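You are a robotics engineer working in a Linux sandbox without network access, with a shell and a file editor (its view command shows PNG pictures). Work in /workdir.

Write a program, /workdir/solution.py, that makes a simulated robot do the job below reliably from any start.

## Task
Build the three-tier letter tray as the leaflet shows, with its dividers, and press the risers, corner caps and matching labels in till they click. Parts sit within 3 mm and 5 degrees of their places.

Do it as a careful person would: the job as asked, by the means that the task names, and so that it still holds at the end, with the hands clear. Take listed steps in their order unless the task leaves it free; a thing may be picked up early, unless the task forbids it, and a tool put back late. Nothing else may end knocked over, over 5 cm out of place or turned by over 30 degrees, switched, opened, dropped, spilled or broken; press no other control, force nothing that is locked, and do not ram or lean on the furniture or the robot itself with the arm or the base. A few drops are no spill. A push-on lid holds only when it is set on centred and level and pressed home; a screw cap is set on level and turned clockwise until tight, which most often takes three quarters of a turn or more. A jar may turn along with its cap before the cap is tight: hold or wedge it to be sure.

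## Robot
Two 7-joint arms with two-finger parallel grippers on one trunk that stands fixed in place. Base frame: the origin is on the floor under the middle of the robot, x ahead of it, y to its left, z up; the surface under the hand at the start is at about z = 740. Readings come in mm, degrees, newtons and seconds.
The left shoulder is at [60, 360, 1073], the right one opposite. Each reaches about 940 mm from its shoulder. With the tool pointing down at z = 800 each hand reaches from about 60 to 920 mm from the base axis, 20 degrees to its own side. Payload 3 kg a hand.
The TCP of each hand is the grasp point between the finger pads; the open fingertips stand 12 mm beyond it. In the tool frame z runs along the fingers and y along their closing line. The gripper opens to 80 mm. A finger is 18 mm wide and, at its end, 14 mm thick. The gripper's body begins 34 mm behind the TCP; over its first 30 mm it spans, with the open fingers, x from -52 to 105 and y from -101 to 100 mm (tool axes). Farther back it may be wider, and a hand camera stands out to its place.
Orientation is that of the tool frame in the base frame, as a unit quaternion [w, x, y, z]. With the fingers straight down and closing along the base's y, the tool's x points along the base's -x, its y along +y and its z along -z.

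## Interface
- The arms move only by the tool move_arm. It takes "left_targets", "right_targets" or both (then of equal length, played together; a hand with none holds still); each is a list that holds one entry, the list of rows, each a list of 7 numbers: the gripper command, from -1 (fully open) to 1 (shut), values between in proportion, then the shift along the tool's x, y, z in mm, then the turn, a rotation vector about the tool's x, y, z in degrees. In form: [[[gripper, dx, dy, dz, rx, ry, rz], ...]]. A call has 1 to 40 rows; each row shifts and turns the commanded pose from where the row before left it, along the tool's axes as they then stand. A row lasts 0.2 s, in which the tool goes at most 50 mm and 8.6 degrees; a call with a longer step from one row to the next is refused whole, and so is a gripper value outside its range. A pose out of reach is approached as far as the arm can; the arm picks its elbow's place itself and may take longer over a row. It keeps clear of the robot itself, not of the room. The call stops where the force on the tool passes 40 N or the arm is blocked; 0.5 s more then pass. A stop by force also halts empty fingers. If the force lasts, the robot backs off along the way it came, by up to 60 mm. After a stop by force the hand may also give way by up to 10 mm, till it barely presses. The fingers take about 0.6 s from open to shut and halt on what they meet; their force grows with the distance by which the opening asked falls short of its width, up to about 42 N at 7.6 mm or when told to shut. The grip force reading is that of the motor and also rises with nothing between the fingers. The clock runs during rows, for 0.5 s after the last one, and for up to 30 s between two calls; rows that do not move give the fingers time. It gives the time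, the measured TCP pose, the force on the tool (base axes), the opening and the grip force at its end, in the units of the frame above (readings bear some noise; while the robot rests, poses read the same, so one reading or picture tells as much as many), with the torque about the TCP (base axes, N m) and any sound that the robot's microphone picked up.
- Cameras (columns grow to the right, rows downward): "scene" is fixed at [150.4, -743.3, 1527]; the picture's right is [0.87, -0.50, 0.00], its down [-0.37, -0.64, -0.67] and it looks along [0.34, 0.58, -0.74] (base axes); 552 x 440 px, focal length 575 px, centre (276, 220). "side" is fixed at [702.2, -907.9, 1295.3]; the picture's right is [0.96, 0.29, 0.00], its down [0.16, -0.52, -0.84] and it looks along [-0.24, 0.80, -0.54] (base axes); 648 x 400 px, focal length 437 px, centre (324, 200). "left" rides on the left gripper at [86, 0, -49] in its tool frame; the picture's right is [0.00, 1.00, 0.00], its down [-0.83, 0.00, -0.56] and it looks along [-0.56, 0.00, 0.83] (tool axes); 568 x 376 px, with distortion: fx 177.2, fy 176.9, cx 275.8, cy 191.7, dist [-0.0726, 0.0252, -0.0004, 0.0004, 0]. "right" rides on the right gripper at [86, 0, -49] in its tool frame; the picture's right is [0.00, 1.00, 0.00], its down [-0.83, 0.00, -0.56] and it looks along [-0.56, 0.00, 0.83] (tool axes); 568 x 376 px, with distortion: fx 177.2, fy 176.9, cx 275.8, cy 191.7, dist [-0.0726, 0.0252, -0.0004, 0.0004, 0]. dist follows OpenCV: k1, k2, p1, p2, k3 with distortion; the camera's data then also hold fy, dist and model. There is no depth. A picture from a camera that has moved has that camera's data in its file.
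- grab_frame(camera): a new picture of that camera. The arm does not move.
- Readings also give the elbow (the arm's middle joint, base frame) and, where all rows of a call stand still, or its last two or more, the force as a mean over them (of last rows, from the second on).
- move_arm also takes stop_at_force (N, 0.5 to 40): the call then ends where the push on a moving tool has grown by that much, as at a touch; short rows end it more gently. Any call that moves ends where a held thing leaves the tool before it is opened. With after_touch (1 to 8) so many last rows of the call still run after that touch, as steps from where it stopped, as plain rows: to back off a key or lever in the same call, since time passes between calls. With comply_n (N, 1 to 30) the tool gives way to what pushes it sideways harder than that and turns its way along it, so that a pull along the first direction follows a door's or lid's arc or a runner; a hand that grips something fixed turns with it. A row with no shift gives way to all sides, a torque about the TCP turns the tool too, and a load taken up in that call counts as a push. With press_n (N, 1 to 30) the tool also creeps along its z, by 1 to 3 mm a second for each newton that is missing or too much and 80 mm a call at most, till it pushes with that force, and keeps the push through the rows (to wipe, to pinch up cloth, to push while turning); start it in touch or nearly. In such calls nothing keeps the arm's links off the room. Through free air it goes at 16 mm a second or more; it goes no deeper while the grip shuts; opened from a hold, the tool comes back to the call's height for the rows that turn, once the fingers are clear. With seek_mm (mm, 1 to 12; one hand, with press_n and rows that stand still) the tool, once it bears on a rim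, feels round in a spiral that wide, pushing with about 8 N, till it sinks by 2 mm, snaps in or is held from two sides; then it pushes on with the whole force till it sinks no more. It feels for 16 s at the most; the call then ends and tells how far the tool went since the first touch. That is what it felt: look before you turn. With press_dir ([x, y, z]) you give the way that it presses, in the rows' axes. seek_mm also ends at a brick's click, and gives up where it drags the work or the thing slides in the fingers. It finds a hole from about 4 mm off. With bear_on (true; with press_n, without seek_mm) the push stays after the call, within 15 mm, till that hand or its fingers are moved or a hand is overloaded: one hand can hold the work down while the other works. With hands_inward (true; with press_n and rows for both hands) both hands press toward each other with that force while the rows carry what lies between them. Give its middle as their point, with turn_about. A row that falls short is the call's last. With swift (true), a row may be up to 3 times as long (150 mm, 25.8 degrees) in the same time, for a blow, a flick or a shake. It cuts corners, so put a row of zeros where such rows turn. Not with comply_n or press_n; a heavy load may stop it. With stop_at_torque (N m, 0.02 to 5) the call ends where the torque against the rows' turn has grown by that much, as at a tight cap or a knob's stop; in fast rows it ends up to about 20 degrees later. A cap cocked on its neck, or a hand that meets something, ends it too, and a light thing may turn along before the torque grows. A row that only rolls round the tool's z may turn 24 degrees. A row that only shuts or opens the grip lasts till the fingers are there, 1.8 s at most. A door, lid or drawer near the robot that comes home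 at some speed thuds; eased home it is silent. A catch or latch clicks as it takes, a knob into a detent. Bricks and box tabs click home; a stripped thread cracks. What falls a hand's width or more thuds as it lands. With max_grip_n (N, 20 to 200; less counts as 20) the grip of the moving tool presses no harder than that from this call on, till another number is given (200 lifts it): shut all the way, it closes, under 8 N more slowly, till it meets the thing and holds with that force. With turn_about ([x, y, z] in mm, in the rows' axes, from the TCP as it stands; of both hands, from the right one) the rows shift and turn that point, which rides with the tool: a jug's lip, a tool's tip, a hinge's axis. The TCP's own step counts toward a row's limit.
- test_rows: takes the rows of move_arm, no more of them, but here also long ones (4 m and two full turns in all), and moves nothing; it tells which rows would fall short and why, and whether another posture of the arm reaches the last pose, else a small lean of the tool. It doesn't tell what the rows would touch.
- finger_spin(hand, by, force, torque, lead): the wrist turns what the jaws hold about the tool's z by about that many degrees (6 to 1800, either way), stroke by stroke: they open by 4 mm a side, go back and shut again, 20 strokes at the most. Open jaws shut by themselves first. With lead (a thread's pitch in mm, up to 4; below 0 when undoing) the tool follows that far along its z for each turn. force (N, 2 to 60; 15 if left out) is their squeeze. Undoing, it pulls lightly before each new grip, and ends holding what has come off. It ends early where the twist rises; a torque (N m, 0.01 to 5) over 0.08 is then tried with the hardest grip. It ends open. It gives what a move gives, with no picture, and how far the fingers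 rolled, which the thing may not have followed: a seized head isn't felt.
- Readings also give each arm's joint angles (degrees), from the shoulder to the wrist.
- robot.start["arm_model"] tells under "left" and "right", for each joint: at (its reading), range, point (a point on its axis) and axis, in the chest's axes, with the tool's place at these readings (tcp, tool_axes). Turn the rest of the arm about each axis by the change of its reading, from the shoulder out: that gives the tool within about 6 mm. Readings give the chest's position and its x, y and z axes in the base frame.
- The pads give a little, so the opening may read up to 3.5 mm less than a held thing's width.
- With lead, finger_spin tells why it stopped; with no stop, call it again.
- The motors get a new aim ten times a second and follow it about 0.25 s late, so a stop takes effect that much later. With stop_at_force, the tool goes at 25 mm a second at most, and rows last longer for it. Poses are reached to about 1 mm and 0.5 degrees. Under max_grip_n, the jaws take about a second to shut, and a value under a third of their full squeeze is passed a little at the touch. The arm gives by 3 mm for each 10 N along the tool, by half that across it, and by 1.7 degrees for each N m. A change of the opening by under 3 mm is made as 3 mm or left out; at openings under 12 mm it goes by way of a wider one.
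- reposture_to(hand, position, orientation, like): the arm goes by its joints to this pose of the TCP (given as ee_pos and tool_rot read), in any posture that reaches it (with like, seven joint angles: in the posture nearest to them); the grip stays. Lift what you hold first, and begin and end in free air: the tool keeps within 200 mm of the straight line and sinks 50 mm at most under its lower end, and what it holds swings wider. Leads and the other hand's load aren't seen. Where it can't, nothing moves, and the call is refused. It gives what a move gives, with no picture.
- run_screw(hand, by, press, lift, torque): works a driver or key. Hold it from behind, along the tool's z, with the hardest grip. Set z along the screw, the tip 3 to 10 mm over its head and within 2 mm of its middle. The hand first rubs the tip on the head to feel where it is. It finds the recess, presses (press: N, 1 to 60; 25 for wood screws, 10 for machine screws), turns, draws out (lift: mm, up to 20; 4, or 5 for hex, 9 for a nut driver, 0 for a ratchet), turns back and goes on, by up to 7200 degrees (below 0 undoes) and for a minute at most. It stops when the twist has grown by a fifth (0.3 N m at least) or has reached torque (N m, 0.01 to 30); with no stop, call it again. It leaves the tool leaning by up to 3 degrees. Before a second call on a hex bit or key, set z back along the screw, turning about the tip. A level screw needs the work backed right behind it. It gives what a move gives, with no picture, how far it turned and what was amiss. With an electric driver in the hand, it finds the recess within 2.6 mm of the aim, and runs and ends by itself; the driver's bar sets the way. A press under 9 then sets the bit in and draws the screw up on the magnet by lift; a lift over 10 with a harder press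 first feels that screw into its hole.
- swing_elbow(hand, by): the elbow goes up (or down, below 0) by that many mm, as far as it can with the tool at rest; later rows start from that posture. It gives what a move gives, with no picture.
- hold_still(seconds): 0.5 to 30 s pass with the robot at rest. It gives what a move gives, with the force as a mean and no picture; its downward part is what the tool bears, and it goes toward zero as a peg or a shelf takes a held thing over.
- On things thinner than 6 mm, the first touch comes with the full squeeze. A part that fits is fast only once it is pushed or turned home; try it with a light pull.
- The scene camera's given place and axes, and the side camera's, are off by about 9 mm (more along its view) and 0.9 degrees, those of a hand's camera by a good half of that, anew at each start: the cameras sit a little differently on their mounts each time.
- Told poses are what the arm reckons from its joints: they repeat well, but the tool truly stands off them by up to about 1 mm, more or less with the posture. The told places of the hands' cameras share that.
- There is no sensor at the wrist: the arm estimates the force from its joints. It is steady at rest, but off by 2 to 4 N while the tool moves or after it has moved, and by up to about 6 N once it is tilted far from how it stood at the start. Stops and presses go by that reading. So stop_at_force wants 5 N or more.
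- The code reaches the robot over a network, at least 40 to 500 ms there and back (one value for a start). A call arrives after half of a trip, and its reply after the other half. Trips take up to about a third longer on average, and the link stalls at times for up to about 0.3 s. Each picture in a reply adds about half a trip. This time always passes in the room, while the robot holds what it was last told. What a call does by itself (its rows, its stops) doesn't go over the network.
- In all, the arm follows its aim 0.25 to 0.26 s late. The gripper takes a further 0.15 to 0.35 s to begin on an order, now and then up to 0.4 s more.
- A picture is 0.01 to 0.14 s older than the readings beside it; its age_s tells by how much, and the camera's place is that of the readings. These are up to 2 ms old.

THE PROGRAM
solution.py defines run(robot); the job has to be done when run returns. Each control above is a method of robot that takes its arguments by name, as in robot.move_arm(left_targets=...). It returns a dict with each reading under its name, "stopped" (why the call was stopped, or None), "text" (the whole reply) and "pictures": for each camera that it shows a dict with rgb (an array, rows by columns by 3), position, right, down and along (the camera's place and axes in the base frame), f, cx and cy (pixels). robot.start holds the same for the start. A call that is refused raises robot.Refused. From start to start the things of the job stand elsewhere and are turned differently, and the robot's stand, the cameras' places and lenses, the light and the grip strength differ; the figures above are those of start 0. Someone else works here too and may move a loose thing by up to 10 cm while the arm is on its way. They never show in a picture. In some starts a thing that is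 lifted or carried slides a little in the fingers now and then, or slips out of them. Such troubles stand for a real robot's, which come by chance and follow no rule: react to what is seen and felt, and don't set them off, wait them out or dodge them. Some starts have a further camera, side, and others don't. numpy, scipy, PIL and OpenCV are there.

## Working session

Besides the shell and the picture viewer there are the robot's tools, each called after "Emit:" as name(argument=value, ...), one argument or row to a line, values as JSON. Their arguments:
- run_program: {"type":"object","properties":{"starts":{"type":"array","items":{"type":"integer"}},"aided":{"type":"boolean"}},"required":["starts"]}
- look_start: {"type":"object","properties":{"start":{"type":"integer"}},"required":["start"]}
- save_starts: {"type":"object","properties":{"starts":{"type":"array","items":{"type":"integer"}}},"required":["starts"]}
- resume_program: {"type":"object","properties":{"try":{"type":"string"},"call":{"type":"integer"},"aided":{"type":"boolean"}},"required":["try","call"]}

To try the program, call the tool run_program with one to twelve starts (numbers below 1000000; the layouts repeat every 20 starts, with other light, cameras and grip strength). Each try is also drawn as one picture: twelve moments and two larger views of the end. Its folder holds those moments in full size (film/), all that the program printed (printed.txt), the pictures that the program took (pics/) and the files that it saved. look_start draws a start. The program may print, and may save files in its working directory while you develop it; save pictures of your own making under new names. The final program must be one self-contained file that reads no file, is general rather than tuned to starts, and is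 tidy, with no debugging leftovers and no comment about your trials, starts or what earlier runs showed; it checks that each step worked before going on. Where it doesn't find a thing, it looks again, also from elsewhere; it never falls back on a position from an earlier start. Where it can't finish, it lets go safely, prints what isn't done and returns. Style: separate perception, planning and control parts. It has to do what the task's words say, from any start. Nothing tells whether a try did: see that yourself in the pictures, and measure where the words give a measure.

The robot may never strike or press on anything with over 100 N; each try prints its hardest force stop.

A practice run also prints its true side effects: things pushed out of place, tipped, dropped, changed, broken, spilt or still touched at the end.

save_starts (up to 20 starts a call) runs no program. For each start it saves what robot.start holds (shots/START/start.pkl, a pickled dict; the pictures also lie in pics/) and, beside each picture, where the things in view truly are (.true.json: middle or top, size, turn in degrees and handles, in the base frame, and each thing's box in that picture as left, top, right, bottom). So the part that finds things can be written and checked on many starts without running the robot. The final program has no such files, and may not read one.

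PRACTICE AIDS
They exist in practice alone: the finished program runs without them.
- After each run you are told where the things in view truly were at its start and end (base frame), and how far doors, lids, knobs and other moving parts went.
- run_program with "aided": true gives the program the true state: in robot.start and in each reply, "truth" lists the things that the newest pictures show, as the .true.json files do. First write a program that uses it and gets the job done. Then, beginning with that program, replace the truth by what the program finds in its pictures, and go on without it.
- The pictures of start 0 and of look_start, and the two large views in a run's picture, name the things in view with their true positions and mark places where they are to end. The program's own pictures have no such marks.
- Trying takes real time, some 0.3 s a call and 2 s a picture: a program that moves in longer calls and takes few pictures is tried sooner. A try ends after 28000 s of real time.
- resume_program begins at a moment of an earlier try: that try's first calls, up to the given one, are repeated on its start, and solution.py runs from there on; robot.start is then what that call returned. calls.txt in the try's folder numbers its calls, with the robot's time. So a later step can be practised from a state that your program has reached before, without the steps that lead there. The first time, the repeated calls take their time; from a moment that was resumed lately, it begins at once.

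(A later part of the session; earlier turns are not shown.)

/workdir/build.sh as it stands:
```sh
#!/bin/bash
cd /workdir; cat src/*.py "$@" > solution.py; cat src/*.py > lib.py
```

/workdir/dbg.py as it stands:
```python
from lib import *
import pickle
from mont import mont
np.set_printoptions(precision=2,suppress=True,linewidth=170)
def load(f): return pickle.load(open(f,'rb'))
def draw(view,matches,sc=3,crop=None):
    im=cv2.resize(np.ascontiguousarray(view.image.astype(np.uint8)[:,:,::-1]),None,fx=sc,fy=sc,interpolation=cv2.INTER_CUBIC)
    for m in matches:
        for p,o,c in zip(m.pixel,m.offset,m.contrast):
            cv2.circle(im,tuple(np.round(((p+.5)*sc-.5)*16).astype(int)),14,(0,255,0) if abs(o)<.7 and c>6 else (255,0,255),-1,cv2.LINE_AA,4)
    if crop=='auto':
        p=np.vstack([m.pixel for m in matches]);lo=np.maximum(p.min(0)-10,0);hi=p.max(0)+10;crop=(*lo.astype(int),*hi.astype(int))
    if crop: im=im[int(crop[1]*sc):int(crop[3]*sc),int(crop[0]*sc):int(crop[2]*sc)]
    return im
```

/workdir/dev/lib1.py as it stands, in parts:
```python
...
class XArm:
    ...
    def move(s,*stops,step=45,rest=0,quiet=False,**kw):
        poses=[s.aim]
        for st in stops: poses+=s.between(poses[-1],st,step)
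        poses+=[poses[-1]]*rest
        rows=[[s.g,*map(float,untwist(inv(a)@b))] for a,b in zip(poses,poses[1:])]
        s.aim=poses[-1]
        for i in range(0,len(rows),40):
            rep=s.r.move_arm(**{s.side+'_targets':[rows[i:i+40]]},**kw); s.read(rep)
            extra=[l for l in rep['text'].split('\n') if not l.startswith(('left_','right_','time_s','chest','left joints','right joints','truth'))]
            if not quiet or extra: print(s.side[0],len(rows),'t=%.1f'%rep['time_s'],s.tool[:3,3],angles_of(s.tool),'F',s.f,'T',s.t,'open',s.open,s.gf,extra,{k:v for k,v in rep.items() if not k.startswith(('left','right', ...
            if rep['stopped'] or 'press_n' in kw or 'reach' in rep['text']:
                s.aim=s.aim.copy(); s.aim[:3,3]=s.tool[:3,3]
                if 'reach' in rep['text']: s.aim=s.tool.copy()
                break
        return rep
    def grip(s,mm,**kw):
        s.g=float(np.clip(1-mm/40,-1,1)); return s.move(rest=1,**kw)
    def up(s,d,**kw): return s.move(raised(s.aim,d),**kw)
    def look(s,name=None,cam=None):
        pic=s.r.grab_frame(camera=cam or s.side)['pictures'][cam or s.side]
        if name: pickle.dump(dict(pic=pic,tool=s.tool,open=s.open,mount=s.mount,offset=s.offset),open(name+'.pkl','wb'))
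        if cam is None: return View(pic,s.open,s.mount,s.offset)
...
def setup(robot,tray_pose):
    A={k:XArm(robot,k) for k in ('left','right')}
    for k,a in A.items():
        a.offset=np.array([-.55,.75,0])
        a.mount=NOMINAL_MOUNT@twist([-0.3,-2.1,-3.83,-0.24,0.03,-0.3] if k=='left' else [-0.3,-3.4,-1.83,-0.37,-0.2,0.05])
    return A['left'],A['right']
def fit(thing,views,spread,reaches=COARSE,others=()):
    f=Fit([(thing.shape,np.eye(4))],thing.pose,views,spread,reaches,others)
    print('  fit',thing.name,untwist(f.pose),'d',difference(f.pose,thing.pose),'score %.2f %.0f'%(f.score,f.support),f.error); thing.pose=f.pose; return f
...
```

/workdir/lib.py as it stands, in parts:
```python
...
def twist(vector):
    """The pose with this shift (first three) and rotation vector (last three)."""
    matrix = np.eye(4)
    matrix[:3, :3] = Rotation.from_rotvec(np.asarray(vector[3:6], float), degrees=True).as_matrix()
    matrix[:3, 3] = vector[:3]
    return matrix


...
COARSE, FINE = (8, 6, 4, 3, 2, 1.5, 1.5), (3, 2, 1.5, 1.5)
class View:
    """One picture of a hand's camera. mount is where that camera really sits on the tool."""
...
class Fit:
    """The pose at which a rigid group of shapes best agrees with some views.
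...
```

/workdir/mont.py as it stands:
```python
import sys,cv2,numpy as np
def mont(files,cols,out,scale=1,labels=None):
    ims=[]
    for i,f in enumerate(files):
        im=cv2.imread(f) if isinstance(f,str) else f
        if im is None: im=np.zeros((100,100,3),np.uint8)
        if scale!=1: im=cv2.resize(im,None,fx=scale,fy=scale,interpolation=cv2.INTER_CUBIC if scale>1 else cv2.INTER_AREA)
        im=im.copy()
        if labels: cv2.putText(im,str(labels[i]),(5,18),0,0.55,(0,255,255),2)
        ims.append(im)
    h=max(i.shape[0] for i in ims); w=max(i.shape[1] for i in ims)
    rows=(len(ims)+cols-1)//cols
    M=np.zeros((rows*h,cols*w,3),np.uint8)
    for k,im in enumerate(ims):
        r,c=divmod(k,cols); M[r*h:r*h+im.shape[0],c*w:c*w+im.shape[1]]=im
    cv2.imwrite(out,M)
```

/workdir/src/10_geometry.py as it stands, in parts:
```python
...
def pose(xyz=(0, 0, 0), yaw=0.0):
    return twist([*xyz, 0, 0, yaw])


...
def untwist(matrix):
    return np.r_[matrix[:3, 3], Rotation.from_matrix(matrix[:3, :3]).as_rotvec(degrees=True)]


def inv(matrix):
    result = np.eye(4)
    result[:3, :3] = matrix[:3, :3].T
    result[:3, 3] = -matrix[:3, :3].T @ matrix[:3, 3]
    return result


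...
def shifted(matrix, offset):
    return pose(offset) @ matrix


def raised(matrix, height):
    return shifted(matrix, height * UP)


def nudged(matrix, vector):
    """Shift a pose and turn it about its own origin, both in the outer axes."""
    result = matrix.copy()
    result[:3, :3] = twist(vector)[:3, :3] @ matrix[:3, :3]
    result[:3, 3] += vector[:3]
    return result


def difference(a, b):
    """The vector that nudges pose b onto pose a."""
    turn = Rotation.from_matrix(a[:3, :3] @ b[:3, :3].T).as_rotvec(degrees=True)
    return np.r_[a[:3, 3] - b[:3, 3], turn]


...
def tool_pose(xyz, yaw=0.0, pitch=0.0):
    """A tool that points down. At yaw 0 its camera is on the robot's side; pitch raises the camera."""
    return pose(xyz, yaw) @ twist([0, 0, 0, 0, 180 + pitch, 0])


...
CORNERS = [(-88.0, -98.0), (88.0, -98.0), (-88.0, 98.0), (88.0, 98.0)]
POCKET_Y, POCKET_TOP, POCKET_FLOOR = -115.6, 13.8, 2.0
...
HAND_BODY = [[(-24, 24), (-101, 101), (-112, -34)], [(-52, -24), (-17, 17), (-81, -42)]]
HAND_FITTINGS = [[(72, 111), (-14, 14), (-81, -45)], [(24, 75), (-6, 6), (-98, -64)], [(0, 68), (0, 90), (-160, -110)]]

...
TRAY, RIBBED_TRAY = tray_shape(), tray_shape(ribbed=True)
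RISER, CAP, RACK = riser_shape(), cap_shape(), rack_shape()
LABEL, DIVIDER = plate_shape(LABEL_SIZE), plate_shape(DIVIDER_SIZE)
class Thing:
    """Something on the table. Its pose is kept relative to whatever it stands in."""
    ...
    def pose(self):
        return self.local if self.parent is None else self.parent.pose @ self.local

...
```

```bash
cd /workdir && sed -i "s/if not l.startswith(('left_',/if not l.startswith(('stops so','left_',/; s/if not k.startswith(('left',/if not k.startswith(('stops','left',/" dev/lib1.py; grep -n 'stopped in row' runs/008_start0/printed.txt | grep -v 'changed by as much' | cut -c1-400; cat > t9.py <<'E'
from dbg import *
ims=[]
N='label_held label_0 label_3 cap_pre cap_grasped cap_held'.split()
for n in N:
    d=load(f'runs/008_start0/{n}.pkl'); ims.append(cv2.resize(d['pic']['rgb'][170:376,150:420,::-1],None,fx=2,fy=2,interpolation=cv2.INTER_CUBIC))
mont(ims,3,'v/a.png',labels=N)
E
python t9.py
```

```text
81:l 1 t=376.1 [575.4 123.  767.1] [-0.11 -0.11  0.11] F [ 2.   0.8 -0.4] T [-0.28  0.02  0.02] open 28.7 0.1 ['stops so far: 1, the hardest at 40 N', 'stopped in row 1 (left hand): the force on the tool passed its limit at 40 N (the readings are from after the stop); the commanded pose is now the measured one'] {'stops so far': '1, the hardest at 40 N'}
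```

View /workdir/v/a.png

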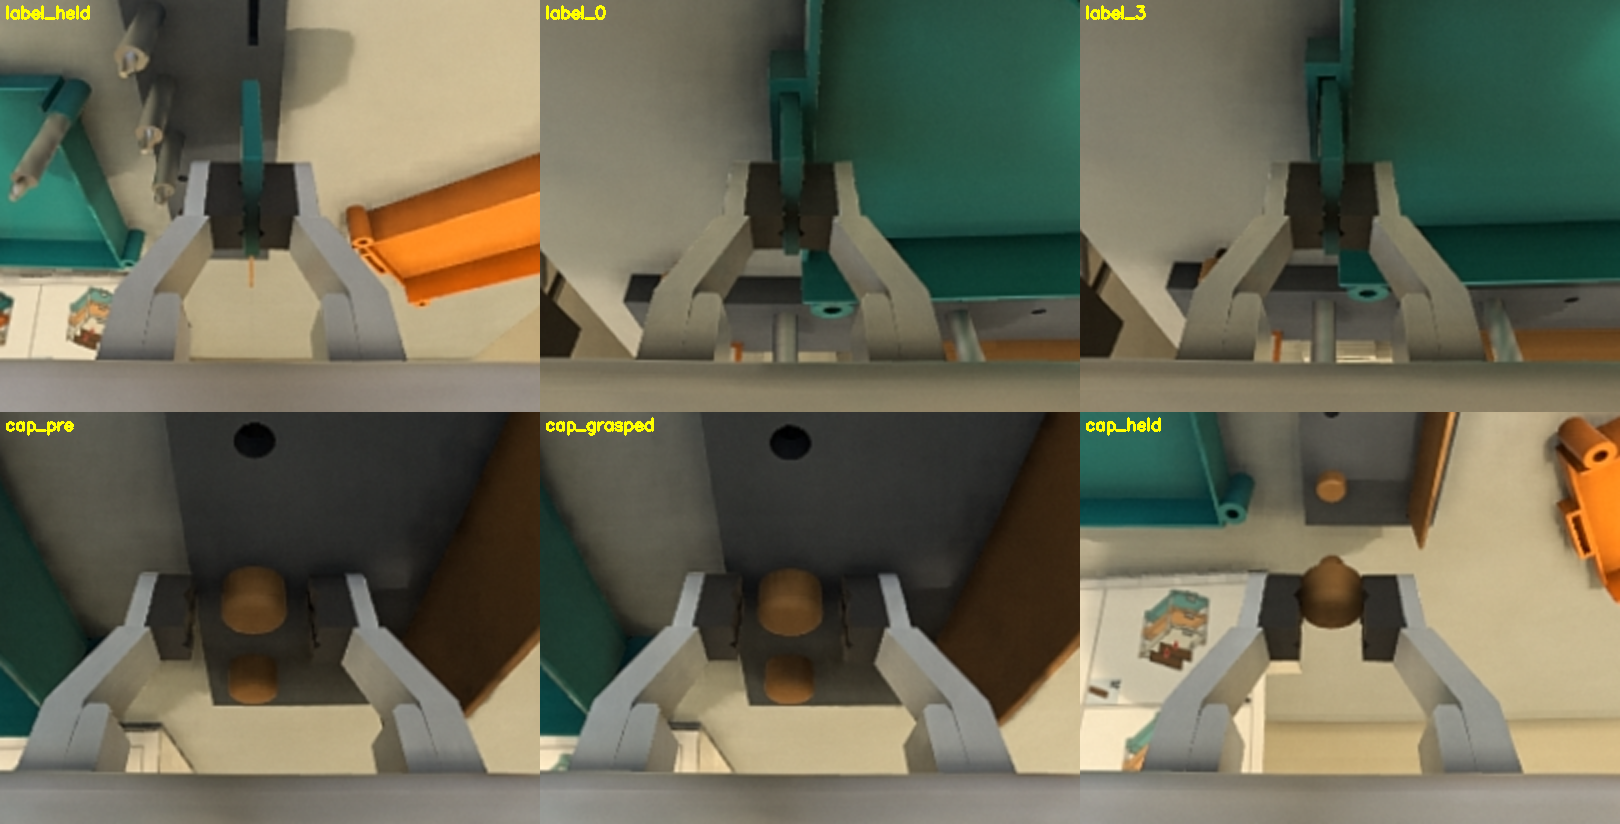

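```bash
cd /workdir
sed -i 's/\[(72, 111), (-14, 14), (-81, -45)\]/[(66, 113), (-22, 22), (-85, -36)]/' src/10_geometry.py
cat >> dev/lib1.py <<'E'
def servo(A,goal,h=6,verbose=False):
    """descend in 1 mm steps with integral feedback"""
    bias=np.zeros(6)
    A.move(raised(goal,h+3),quiet=True)
    for z in np.linspace(h,0,int(h)+1):
        A.move(nudged(raised(goal,z),bias),step=1.5,rest=1,quiet=True)
        e=difference(raised(goal,z),A.tool); bias+=e*[.8,.8,.3,.5,.5,.5]
        if verbose: print('   servo',z,e)
    return e
def insert(A,tray,part,seat,tip,held,name,offs=((0,0),(.9,0),(-.9,0),(0,.9),(0,-.9),(1.7,0),(-1.7,0)),press=25):
    for k,off in enumerate(offs):
        A.move(raised(tray.pose@seat,tip+10)@inv(held),rest=2,quiet=True); v=A.look('%s_hover%d'%(name,k))
        f=Fit([(tray.shape,np.eye(4))],tray.pose,[v],[3,3,.5,.15,.15,1],COARSE,[(part.shape,v.tool@held)]); tray.pose=f.pose
        goal=raised(tray.pose@seat,tip+1)@inv(held); goal=shifted(goal,goal[:3,:3]@[*off,0])
        servo(A,goal,verbose=False)
        before=untwist(inv(tray.pose@seat)@A.tool@held)
        A.r.move_arm; silent(lambda:A.move(raised(A.aim,-tip-5),step=1,stop_at_force=5,quiet=True))
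        after=untwist(inv(tray.pose@seat)@A.tool@held); A.look('%s_touch%d'%(name,k))
        print('TOUCH',name,off,'score %.2f'%f.score,'before',before[:3],'after',after)
        if after[2]<tip-4: break
        A.up(6,quiet=True)
    if press: A.move(rest=10,press_n=press); print('  pressed',untwist(inv(tray.pose@seat)@A.tool@held)); A.look(name+'_pressed')
def silent(f):
    import io,contextlib
    with contextlib.redirect_stdout(io.StringIO()): return f()
def take(A,name,shape,x,y,z,z0,o,H=880,yaw=0):
    A.move(tool_pose([x,y,H],yaw),quiet=True); A.grip(o,quiet=True); A.move(tool_pose([x,y,z+30],yaw),rest=2,quiet=True); A.look(name+'_above'); servo(A,tool_pose([x,y,z],yaw),3); A.look(name+'_pre'); A.grip(0,quiet=True); A.look(name+'_grasped'); t=A.tool.copy(); A.up(15,step=3,quiet=True); A.move(tool_pose([x,y,H],yaw),rest=2,quiet=True)
    A.look(name+'_held'); held=inv(t)@pose([x,t[1,3],z0],yaw); print('took',name,untwist(held),A.open)
    return Thing(name,shape,A.tool@held),held
E
cat > dev/e7.py <<'E'
def run(robot):
    L,R=setup(robot,None)
    teal=Thing('teal',TRAY,pose([545.5,-29.3,742],-90))
    R.move(tool_pose([400,-450,1000]))
    L.move(tool_pose([470,-30,880]),rest=2); fit(teal,[L.look()],[5,5,.7,.15,.15,3])
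    r,held=take(L,'label',LABEL,372,177,776,746,20)
    seat=pose([0,POCKET_Y,6])
    L.move(raised(teal.pose@seat,100)@inv(held),quiet=True)
    insert(L,teal,r,seat,8,held,'label',[(0,0),(.5,0),(-.5,0),(1,0),(-1,0),(0,.5),(0,-.5),(.5,.5),(.5,-.5),(-.5,.5),(-.5,-.5)]); L.grip(25,quiet=True); L.up(90,quiet=True)
    for x,c in ((525,0),(475,1),(425,2),(375,3)):
        r,held=take(L,'r%d'%c,RISER,x,123,785,754,30,900)
        seat=pose([*CORNERS[c],30],90)
        L.move(raised(teal.pose@seat,90)@inv(held),quiet=True)
        insert(L,teal,r,seat,8,held,'r%d'%c); L.grip(25,quiet=True); L.up(90,quiet=True)
    for k,(x,y,z,yaw) in enumerate([(470,-30,900,0),(470,58,850,0),(545,30,860,-90),(600,-30,880,-180)]):
        L.move(tool_pose([x,y,z],yaw),rest=2,quiet=True); fit(teal,[L.look('tier%d'%k)],[5,5,.7,.15,.15,3])
    L.move(tool_pose([550,400,900]),rest=2)
E
./build.sh dev/lib1.py dev/e7.py
```

```text
(no output)
```

Emit:
run_program(
  starts=[0],
  aided=true,
)

```text
start 0: the program ran to its end; ended at 422 s after 303 calls; force stops 0; side effects: none; picture: runs/009_start0/film.png
truly, at the start (base frame, mm): teal letter tray middle [540.0, -30.0, 756.0], turned -90.0 degrees; orange letter tray middle [617.0, 400.0, 755.0], turned 33.0 degrees; cream letter tray middle [451.0, -414.0, 755.0], turned -173.0 degrees; tray divider middle [578.0, 177.0, 765.0], turned 0.0 degrees; tray divider middle [578.0, -237.0, 765.0], turned 0.0 degrees; aluminium riser middle [375.0, 123.0, 777.0], turned -90.0 degrees; aluminium riser middle [375.0, -183.0, 777.0], turned -90.0 degrees; aluminium riser middle [425.0, 123.0, 777.0], turned -90.0 degrees; aluminium riser middle [425.0, -183.0, 777.0], turned -90.0 degrees; teal label tab middle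 [372.0, 177.0, 760.0], turned 0.0 degrees; aluminium riser middle [475.0, 123.0, 777.0], turned -90.0 degrees; aluminium riser middle [475.0, -183.0, 777.0], turned -90.0 degrees; aluminium riser middle [525.0, 123.0, 777.0], turned -90.0 degrees; aluminium riser middle [525.0, -183.0, 777.0], turned -90.0 degrees; orange label tab middle [372.0, -237.0, 760.0], turned 0.0 degrees; corner cap middle [575.0, 123.0, 756.0], turned -90.0 degrees
truly, at the end (base frame, mm): teal letter tray middle [538.0, -31.0, 756.0], turned -91.0 degrees; orange letter tray middle [617.0, 400.0, 755.0], turned 33.0 degrees; cream letter tray middle [451.0, -414.0, 755.0], turned -173.0 degrees; tray divider middle [578.0, 177.0, 765.0], turned 0.0 degrees; tray divider middle [578.0, -237.0, 765.0], turned 0.0 degrees; aluminium riser middle [640.0, -120.0, 795.0], turned -91.0 degrees; aluminium riser middle [375.0, -183.0, 777.0], turned -90.0 degrees; aluminium riser middle [642.0, 56.0, 795.0], turned -90.0 degrees; aluminium riser middle [425.0, -183.0, 777.0], turned -90.0 degrees; teal label tab middle [427.0, -29.0, 762.0], turned -91.0 degrees; aluminium riser middle [444.0, -118.0, 795.0], turned -89.0 degrees; aluminium riser middle [475.0, -183.0, 777.0], turned -90.0 degrees; aluminium riser middle [479.0, 91.0, 747.0], turned 69.0 degrees; aluminium riser middle [525.0, -183.0, 777.0], turned -90.0 degrees; orange label tab middle [372.0, -237.0, 760.0], turned 0.0 degrees; corner cap middle [575.0, 123.0, 756.0], turned -90.0 degrees
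7  6.73 -0.04 -0.05  0.12]
TOUCH r0 (1.7, 0) score 0.58 before [-1.56 -0.33  9.19] after [-1.77 -0.32  6.79 -0.1  -0.05  0.1 ]
TOUCH r0 (-1.7, 0) score 0.61 before [1.02 0.2  8.93] after [ 1.12  0.39  7.42 -0.13  0.01 -0.  ]
l 10 t=193.1 [444.7  59.1 806.3] [ 2.18 -0.34 -0.24] F [-2.8  6.3 23.1] T [-0.08  0.25  0.07] open 13.3 41.8 [] 
  pressed [ 3.06 -0.07  6.42 -0.13 -0.1   0.11]
took r1 [ -0.25   0.    27.1    0.18 179.89   0.  ] 13.0
TOUCH r1 (0, 0) score 0.50 before [-0.04 -0.25  7.54] after [-0.34 -0.34  6.34 -0.11 -0.01  0.  ]
TOUCH r1 (0.9, 0) score 0.50 before [-1.38  0.5   8.48] after [-1.18  0.4   5.38  0.03  0.24 -0.12]
TOUCH r1 (-0.9, 0) score 0.50 before [ 1.18 -0.17  9.92] after [ 1.24 -0.18  3.82  0.06 -0.19  0.21]
l 10 t=271.3 [ 447.7 -119.9  797.8] [ 1.95 -0.24  0.45] F [-3.8  5.4 24.1] T [0.18 0.12 0.  ] open 13.3 42.3 ['heard: snap'] {'heard': 'snap'}
  pressed [ 1.57 -2.13 -3.37  0.4  -0.54  0.33]
took r2 [ -0.01  -0.05  26.9   -0.18 179.77   0.18] 13.0
TOUCH r2 (0, 0) score 0.76 before [-0.23  0.13  7.09] after [-0.33  0.33  6.29 -0.37 -0.01 -0.14]
TOUCH r2 (0.9, 0) score 0.90 before [-1.34 -0.36  9.75] after [-1.33 -0.37  7.35  0.    0.03  0.09]
TOUCH r2 (-0.9, 0) score 0.93 before [0.23 0.04 8.49] after [0.37 0.13 0.69 0.02 0.05 0.09]
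l 10 t=351.1 [645.   57.9 798.1] [ 0.23 -0.11 -0.  ] F [-3.5  5.6 21.9] T [-0.29  0.05 -0.07] open 13.0 41.9 ['heard: snap'] {'heard': 'snap'}
  pressed [ 2.6   0.11 -0.9  -0.21 -0.64 -0.14]
took r3 [ -0.75   0.11  26.6    0.36 179.88  -0.36] 13.0
TOUCH r3 (0, 0) score 0.51 before [-0.69  0.6   7.38] after [-0.2   0.18  1.39 -0.19 -0.19 -0.1 ]
l 10 t=398.4 [ 639.4 -119.4  797.2] [-1.95 -0.23  0.12] F [-4.8  3.1 24.1] T [ 0.06 -0.09  0.1 ] open 13.3 41.9 ['heard: snap'] {'heard': 'snap'}
  pressed [ 0.98 -1.39 -0.69  0.04 -0.65  0.02]
  fit teal [544.21 -29.05 741.55  -0.05   0.41 -90.03] d [ 0.33 -2.28 -0.74 -0.07 -0.01  1.7 ] score 0.40 141 [0.15 0.14 0.25 0.11 0.14 0.08]
  fit teal [543.62 -29.25 741.73  -0.05   0.36 -90.1 ] d [-0.59 -0.2   0.18 -0.03 -0.02 -0.07] score 0.44 205 [0.17 0.14 0.18 0.07 0.1  0.07]
  fit teal [543.81 -29.47 741.23   0.06   0.21 -90.93] d [ 0.2  -0.22 -0.5  -0.03 -0.16 -0.83] score 0.71 250 [0.09 0.08 0.13 0.1  0.08 0.05]
  fit teal [544.62 -29.91 741.16   0.24  -0.02 -90.79] d [ 0.81 -0.44 -0.08 -0.03 -0.26  0.14] score 0.69 288 [0.11 0.09 0.13 0.06 0.1  0.05]
l 24 t=422.2 [549.8 401.7 885.8] [-0.    0.11 -0.23] F [ 0.1 -0.8 -0.9] T [-0.11 -0.07  0.03] open 25.2 0.1 []
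```

```bash
cd /workdir && head -24 runs/009_start0/printed.txt | cut -c1-170; tail -1 runs/009_start0/calls.txt
```

```text
r 5 t=1.8 [ 399.1 -450.3 1000.6] [ 0.11 -0.    0.23] F [-0.5 -0.3 -0.3] T [ 0.03 -0.1  -0.19] open 80.0 0.1 [] 
l 7 t=4.1 [470.1 -30.2 879.6] [-0.   -0.11  0.11] F [0.2 0.2 0.1] T [-0.11  0.    0.12] open 80.0 0.0 [] 
  fit teal [545.63 -29.03 742.15   0.14   0.01 -89.98] d [ 0.13  0.27  0.15  0.1  -0.09  0.02] score 0.94 415 [0.09 0.07 0.1  0.05 0.08 0.05]
took label [  0.3   -0.06  30.1    0.   180.     0.18] 4.1
TOUCH label (0, 0) score 0.88 before [0.23 0.02 8.77] after [ 0.05  0.5   0.97 -0.05 -0.05  0.07]
l 10 t=47.7 [430.4 -29.3 777.9] [-90.     0.16   0.49] F [-6.1  7.  24.9] T [-0.39  0.25  0.17] open 4.1 41.9 ['heard: snap'] {'heard': 'snap'}
  pressed [ 0.11  0.52 -0.43  0.19  0.03 -0.01]
took r0 [   0.2     0.06   27.7     0.36 -180.      0.18] 13.0
TOUCH r0 (0, 0) score 0.64 before [-0.48 -0.52  7.99] after [-0.78 -0.41  7.29  0.01 -0.05 -0.03]
TOUCH r0 (0.9, 0) score 0.57 before [-1.1  -0.17  9.82] after [-0.63 -0.79  7.42  0.1   0.02 -0.14]
TOUCH r0 (-0.9, 0) score 0.57 before [0.81 0.16 8.97] after [ 0.82  0.47  6.47  0.07 -0.08 -0.24]
TOUCH r0 (0, 0.9) score 0.56 before [0.   0.04 8.97] after [-0.2   0.15  7.07  0.04  0.02 -0.32]
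TOUCH r0 (0, -0.9) score 0.60 before [ 0.5  -0.87  9.03] after [ 0.49 -0.97  6.73 -0.04 -0.05  0.12]
TOUCH r0 (1.7, 0) score 0.58 before [-1.56 -0.33  9.19] after [-1.77 -0.32  6.79 -0.1  -0.05  0.1 ]
TOUCH r0 (-1.7, 0) score 0.61 before [1.02 0.2  8.93] after [ 1.12  0.39  7.42 -0.13  0.01 -0.  ]
l 10 t=193.1 [444.7  59.1 806.3] [ 2.18 -0.34 -0.24] F [-2.8  6.3 23.1] T [-0.08  0.25  0.07] open 13.3 41.8 [] 
  pressed [ 3.06 -0.07  6.42 -0.13 -0.1   0.11]
took r1 [ -0.25   0.    27.1    0.18 179.89   0.  ] 13.0
TOUCH r1 (0, 0) score 0.50 before [-0.04 -0.25  7.54] after [-0.34 -0.34  6.34 -0.11 -0.01  0.  ]
TOUCH r1 (0.9, 0) score 0.50 before [-1.38  0.5   8.48] after [-1.18  0.4   5.38  0.03  0.24 -0.12]
TOUCH r1 (-0.9, 0) score 0.50 before [ 1.18 -0.17  9.92] after [ 1.24 -0.18  3.82  0.06 -0.19  0.21]
l 10 t=271.3 [ 447.7 -119.9  797.8] [ 1.95 -0.24  0.45] F [-3.8  5.4 24.1] T [0.18 0.12 0.  ] open 13.3 42.3 ['heard: snap'] {'heard': 'snap'}
  pressed [ 1.57 -2.13 -3.37  0.4  -0.54  0.33]
took r2 [ -0.01  -0.05  26.9   -0.18 179.77   0.18] 13.0
303 422.2 s move_arm
```

```bash
cd /workdir && cat > t11.py <<'E'
from dbg import *
def V(f):
    d=load(f); return View(d['pic'],d['open'],d['mount'],d['offset'])
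ims=[]
for n in ['r0_hover0','r1_hover0','r3_hover0','tier0']:
    v=V(f'runs/009_start0/{n}.pkl')
    g=pose([545.6,-29,742.1],-90)
    for mem in ([(TRAY,np.eye(4))],[(TRAY,np.eye(4)),(LABEL,pose([0,POCKET_Y,6]))]):
        f=Fit(mem,g,[v],[3,3,.5,.15,.15,1],COARSE,[(RISER,v.tool@twist([0,0,27,0,180,0]))]); print(n,untwist(f.pose),f.score.round(2))
    ims.append(draw(v,f.matches,1.6))
mont(ims,2,'v/a.png')
E
python t11.py
```

```text
r0_hover0 [542.51 -25.95 742.41   0.08  -0.08 -88.34] 0.63
r0_hover0 [545.38 -29.26 742.04   0.03  -0.09 -89.98] 0.81
r1_hover0 [543.05 -32.95 743.05   0.13  -0.34 -91.75] 0.65
r1_hover0 [543.3  -32.86 743.25   0.05  -0.42 -91.62] 0.51
r3_hover0 [546.75 -28.63 741.91   0.16   0.12 -90.26] 0.4
r3_hover0 [546.75 -28.63 741.91   0.16   0.12 -90.26] 0.4
tier0 [548.67 -30.63 741.6    0.02   0.04 -91.02] 0.4
tier0 [543.06 -30.24 742.07   0.08  -0.23 -90.96] 0.68
```

View /workdir/v/a.png

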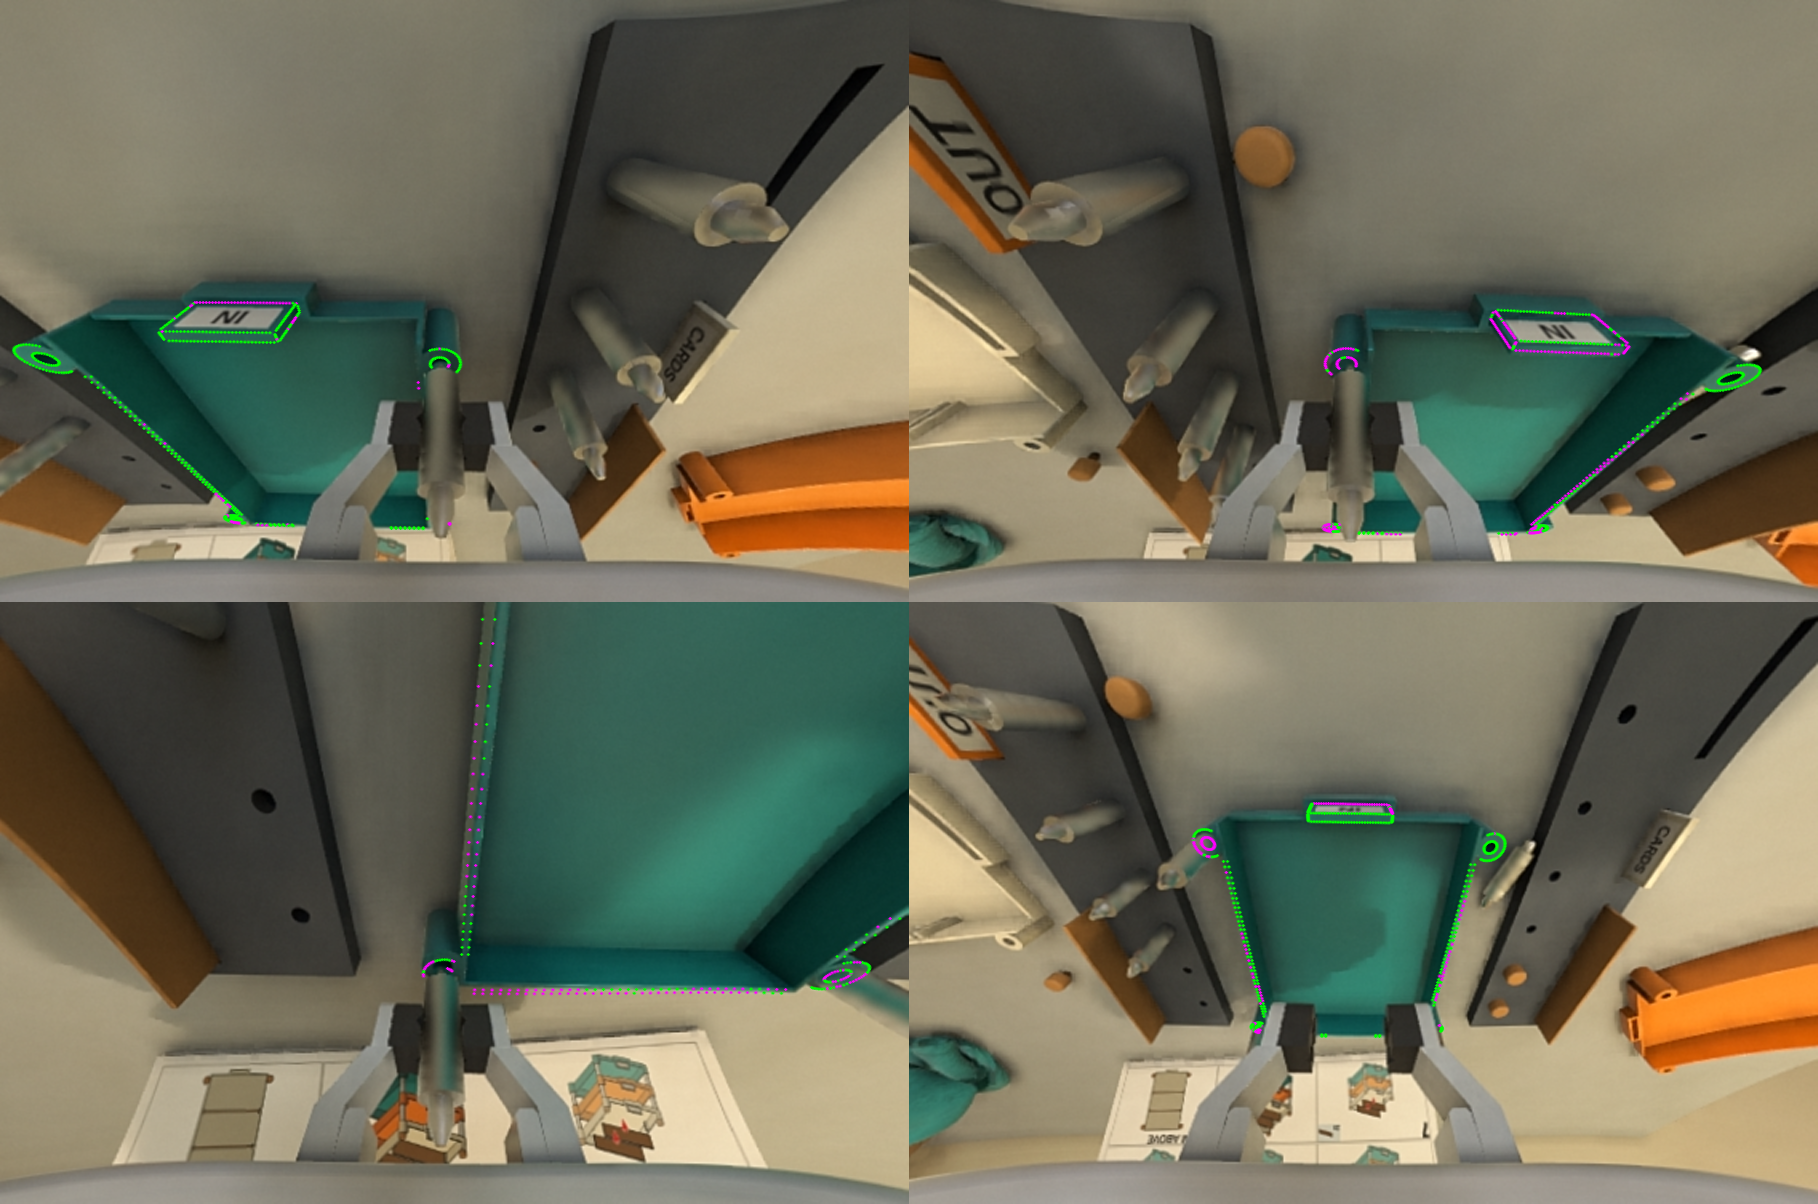

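```bash
cd /workdir
python - <<'E'
import pickle,cv2
from mont import mont
ims=[pickle.load(open(f'shots/{i}/start.pkl','rb'))['pictures']['right']['rgb'][:,:,::-1] for i in range(20)]
mont(ims,4,'v/a.png',0.8,list(range(20)))
E
```

```text
(no output)
```

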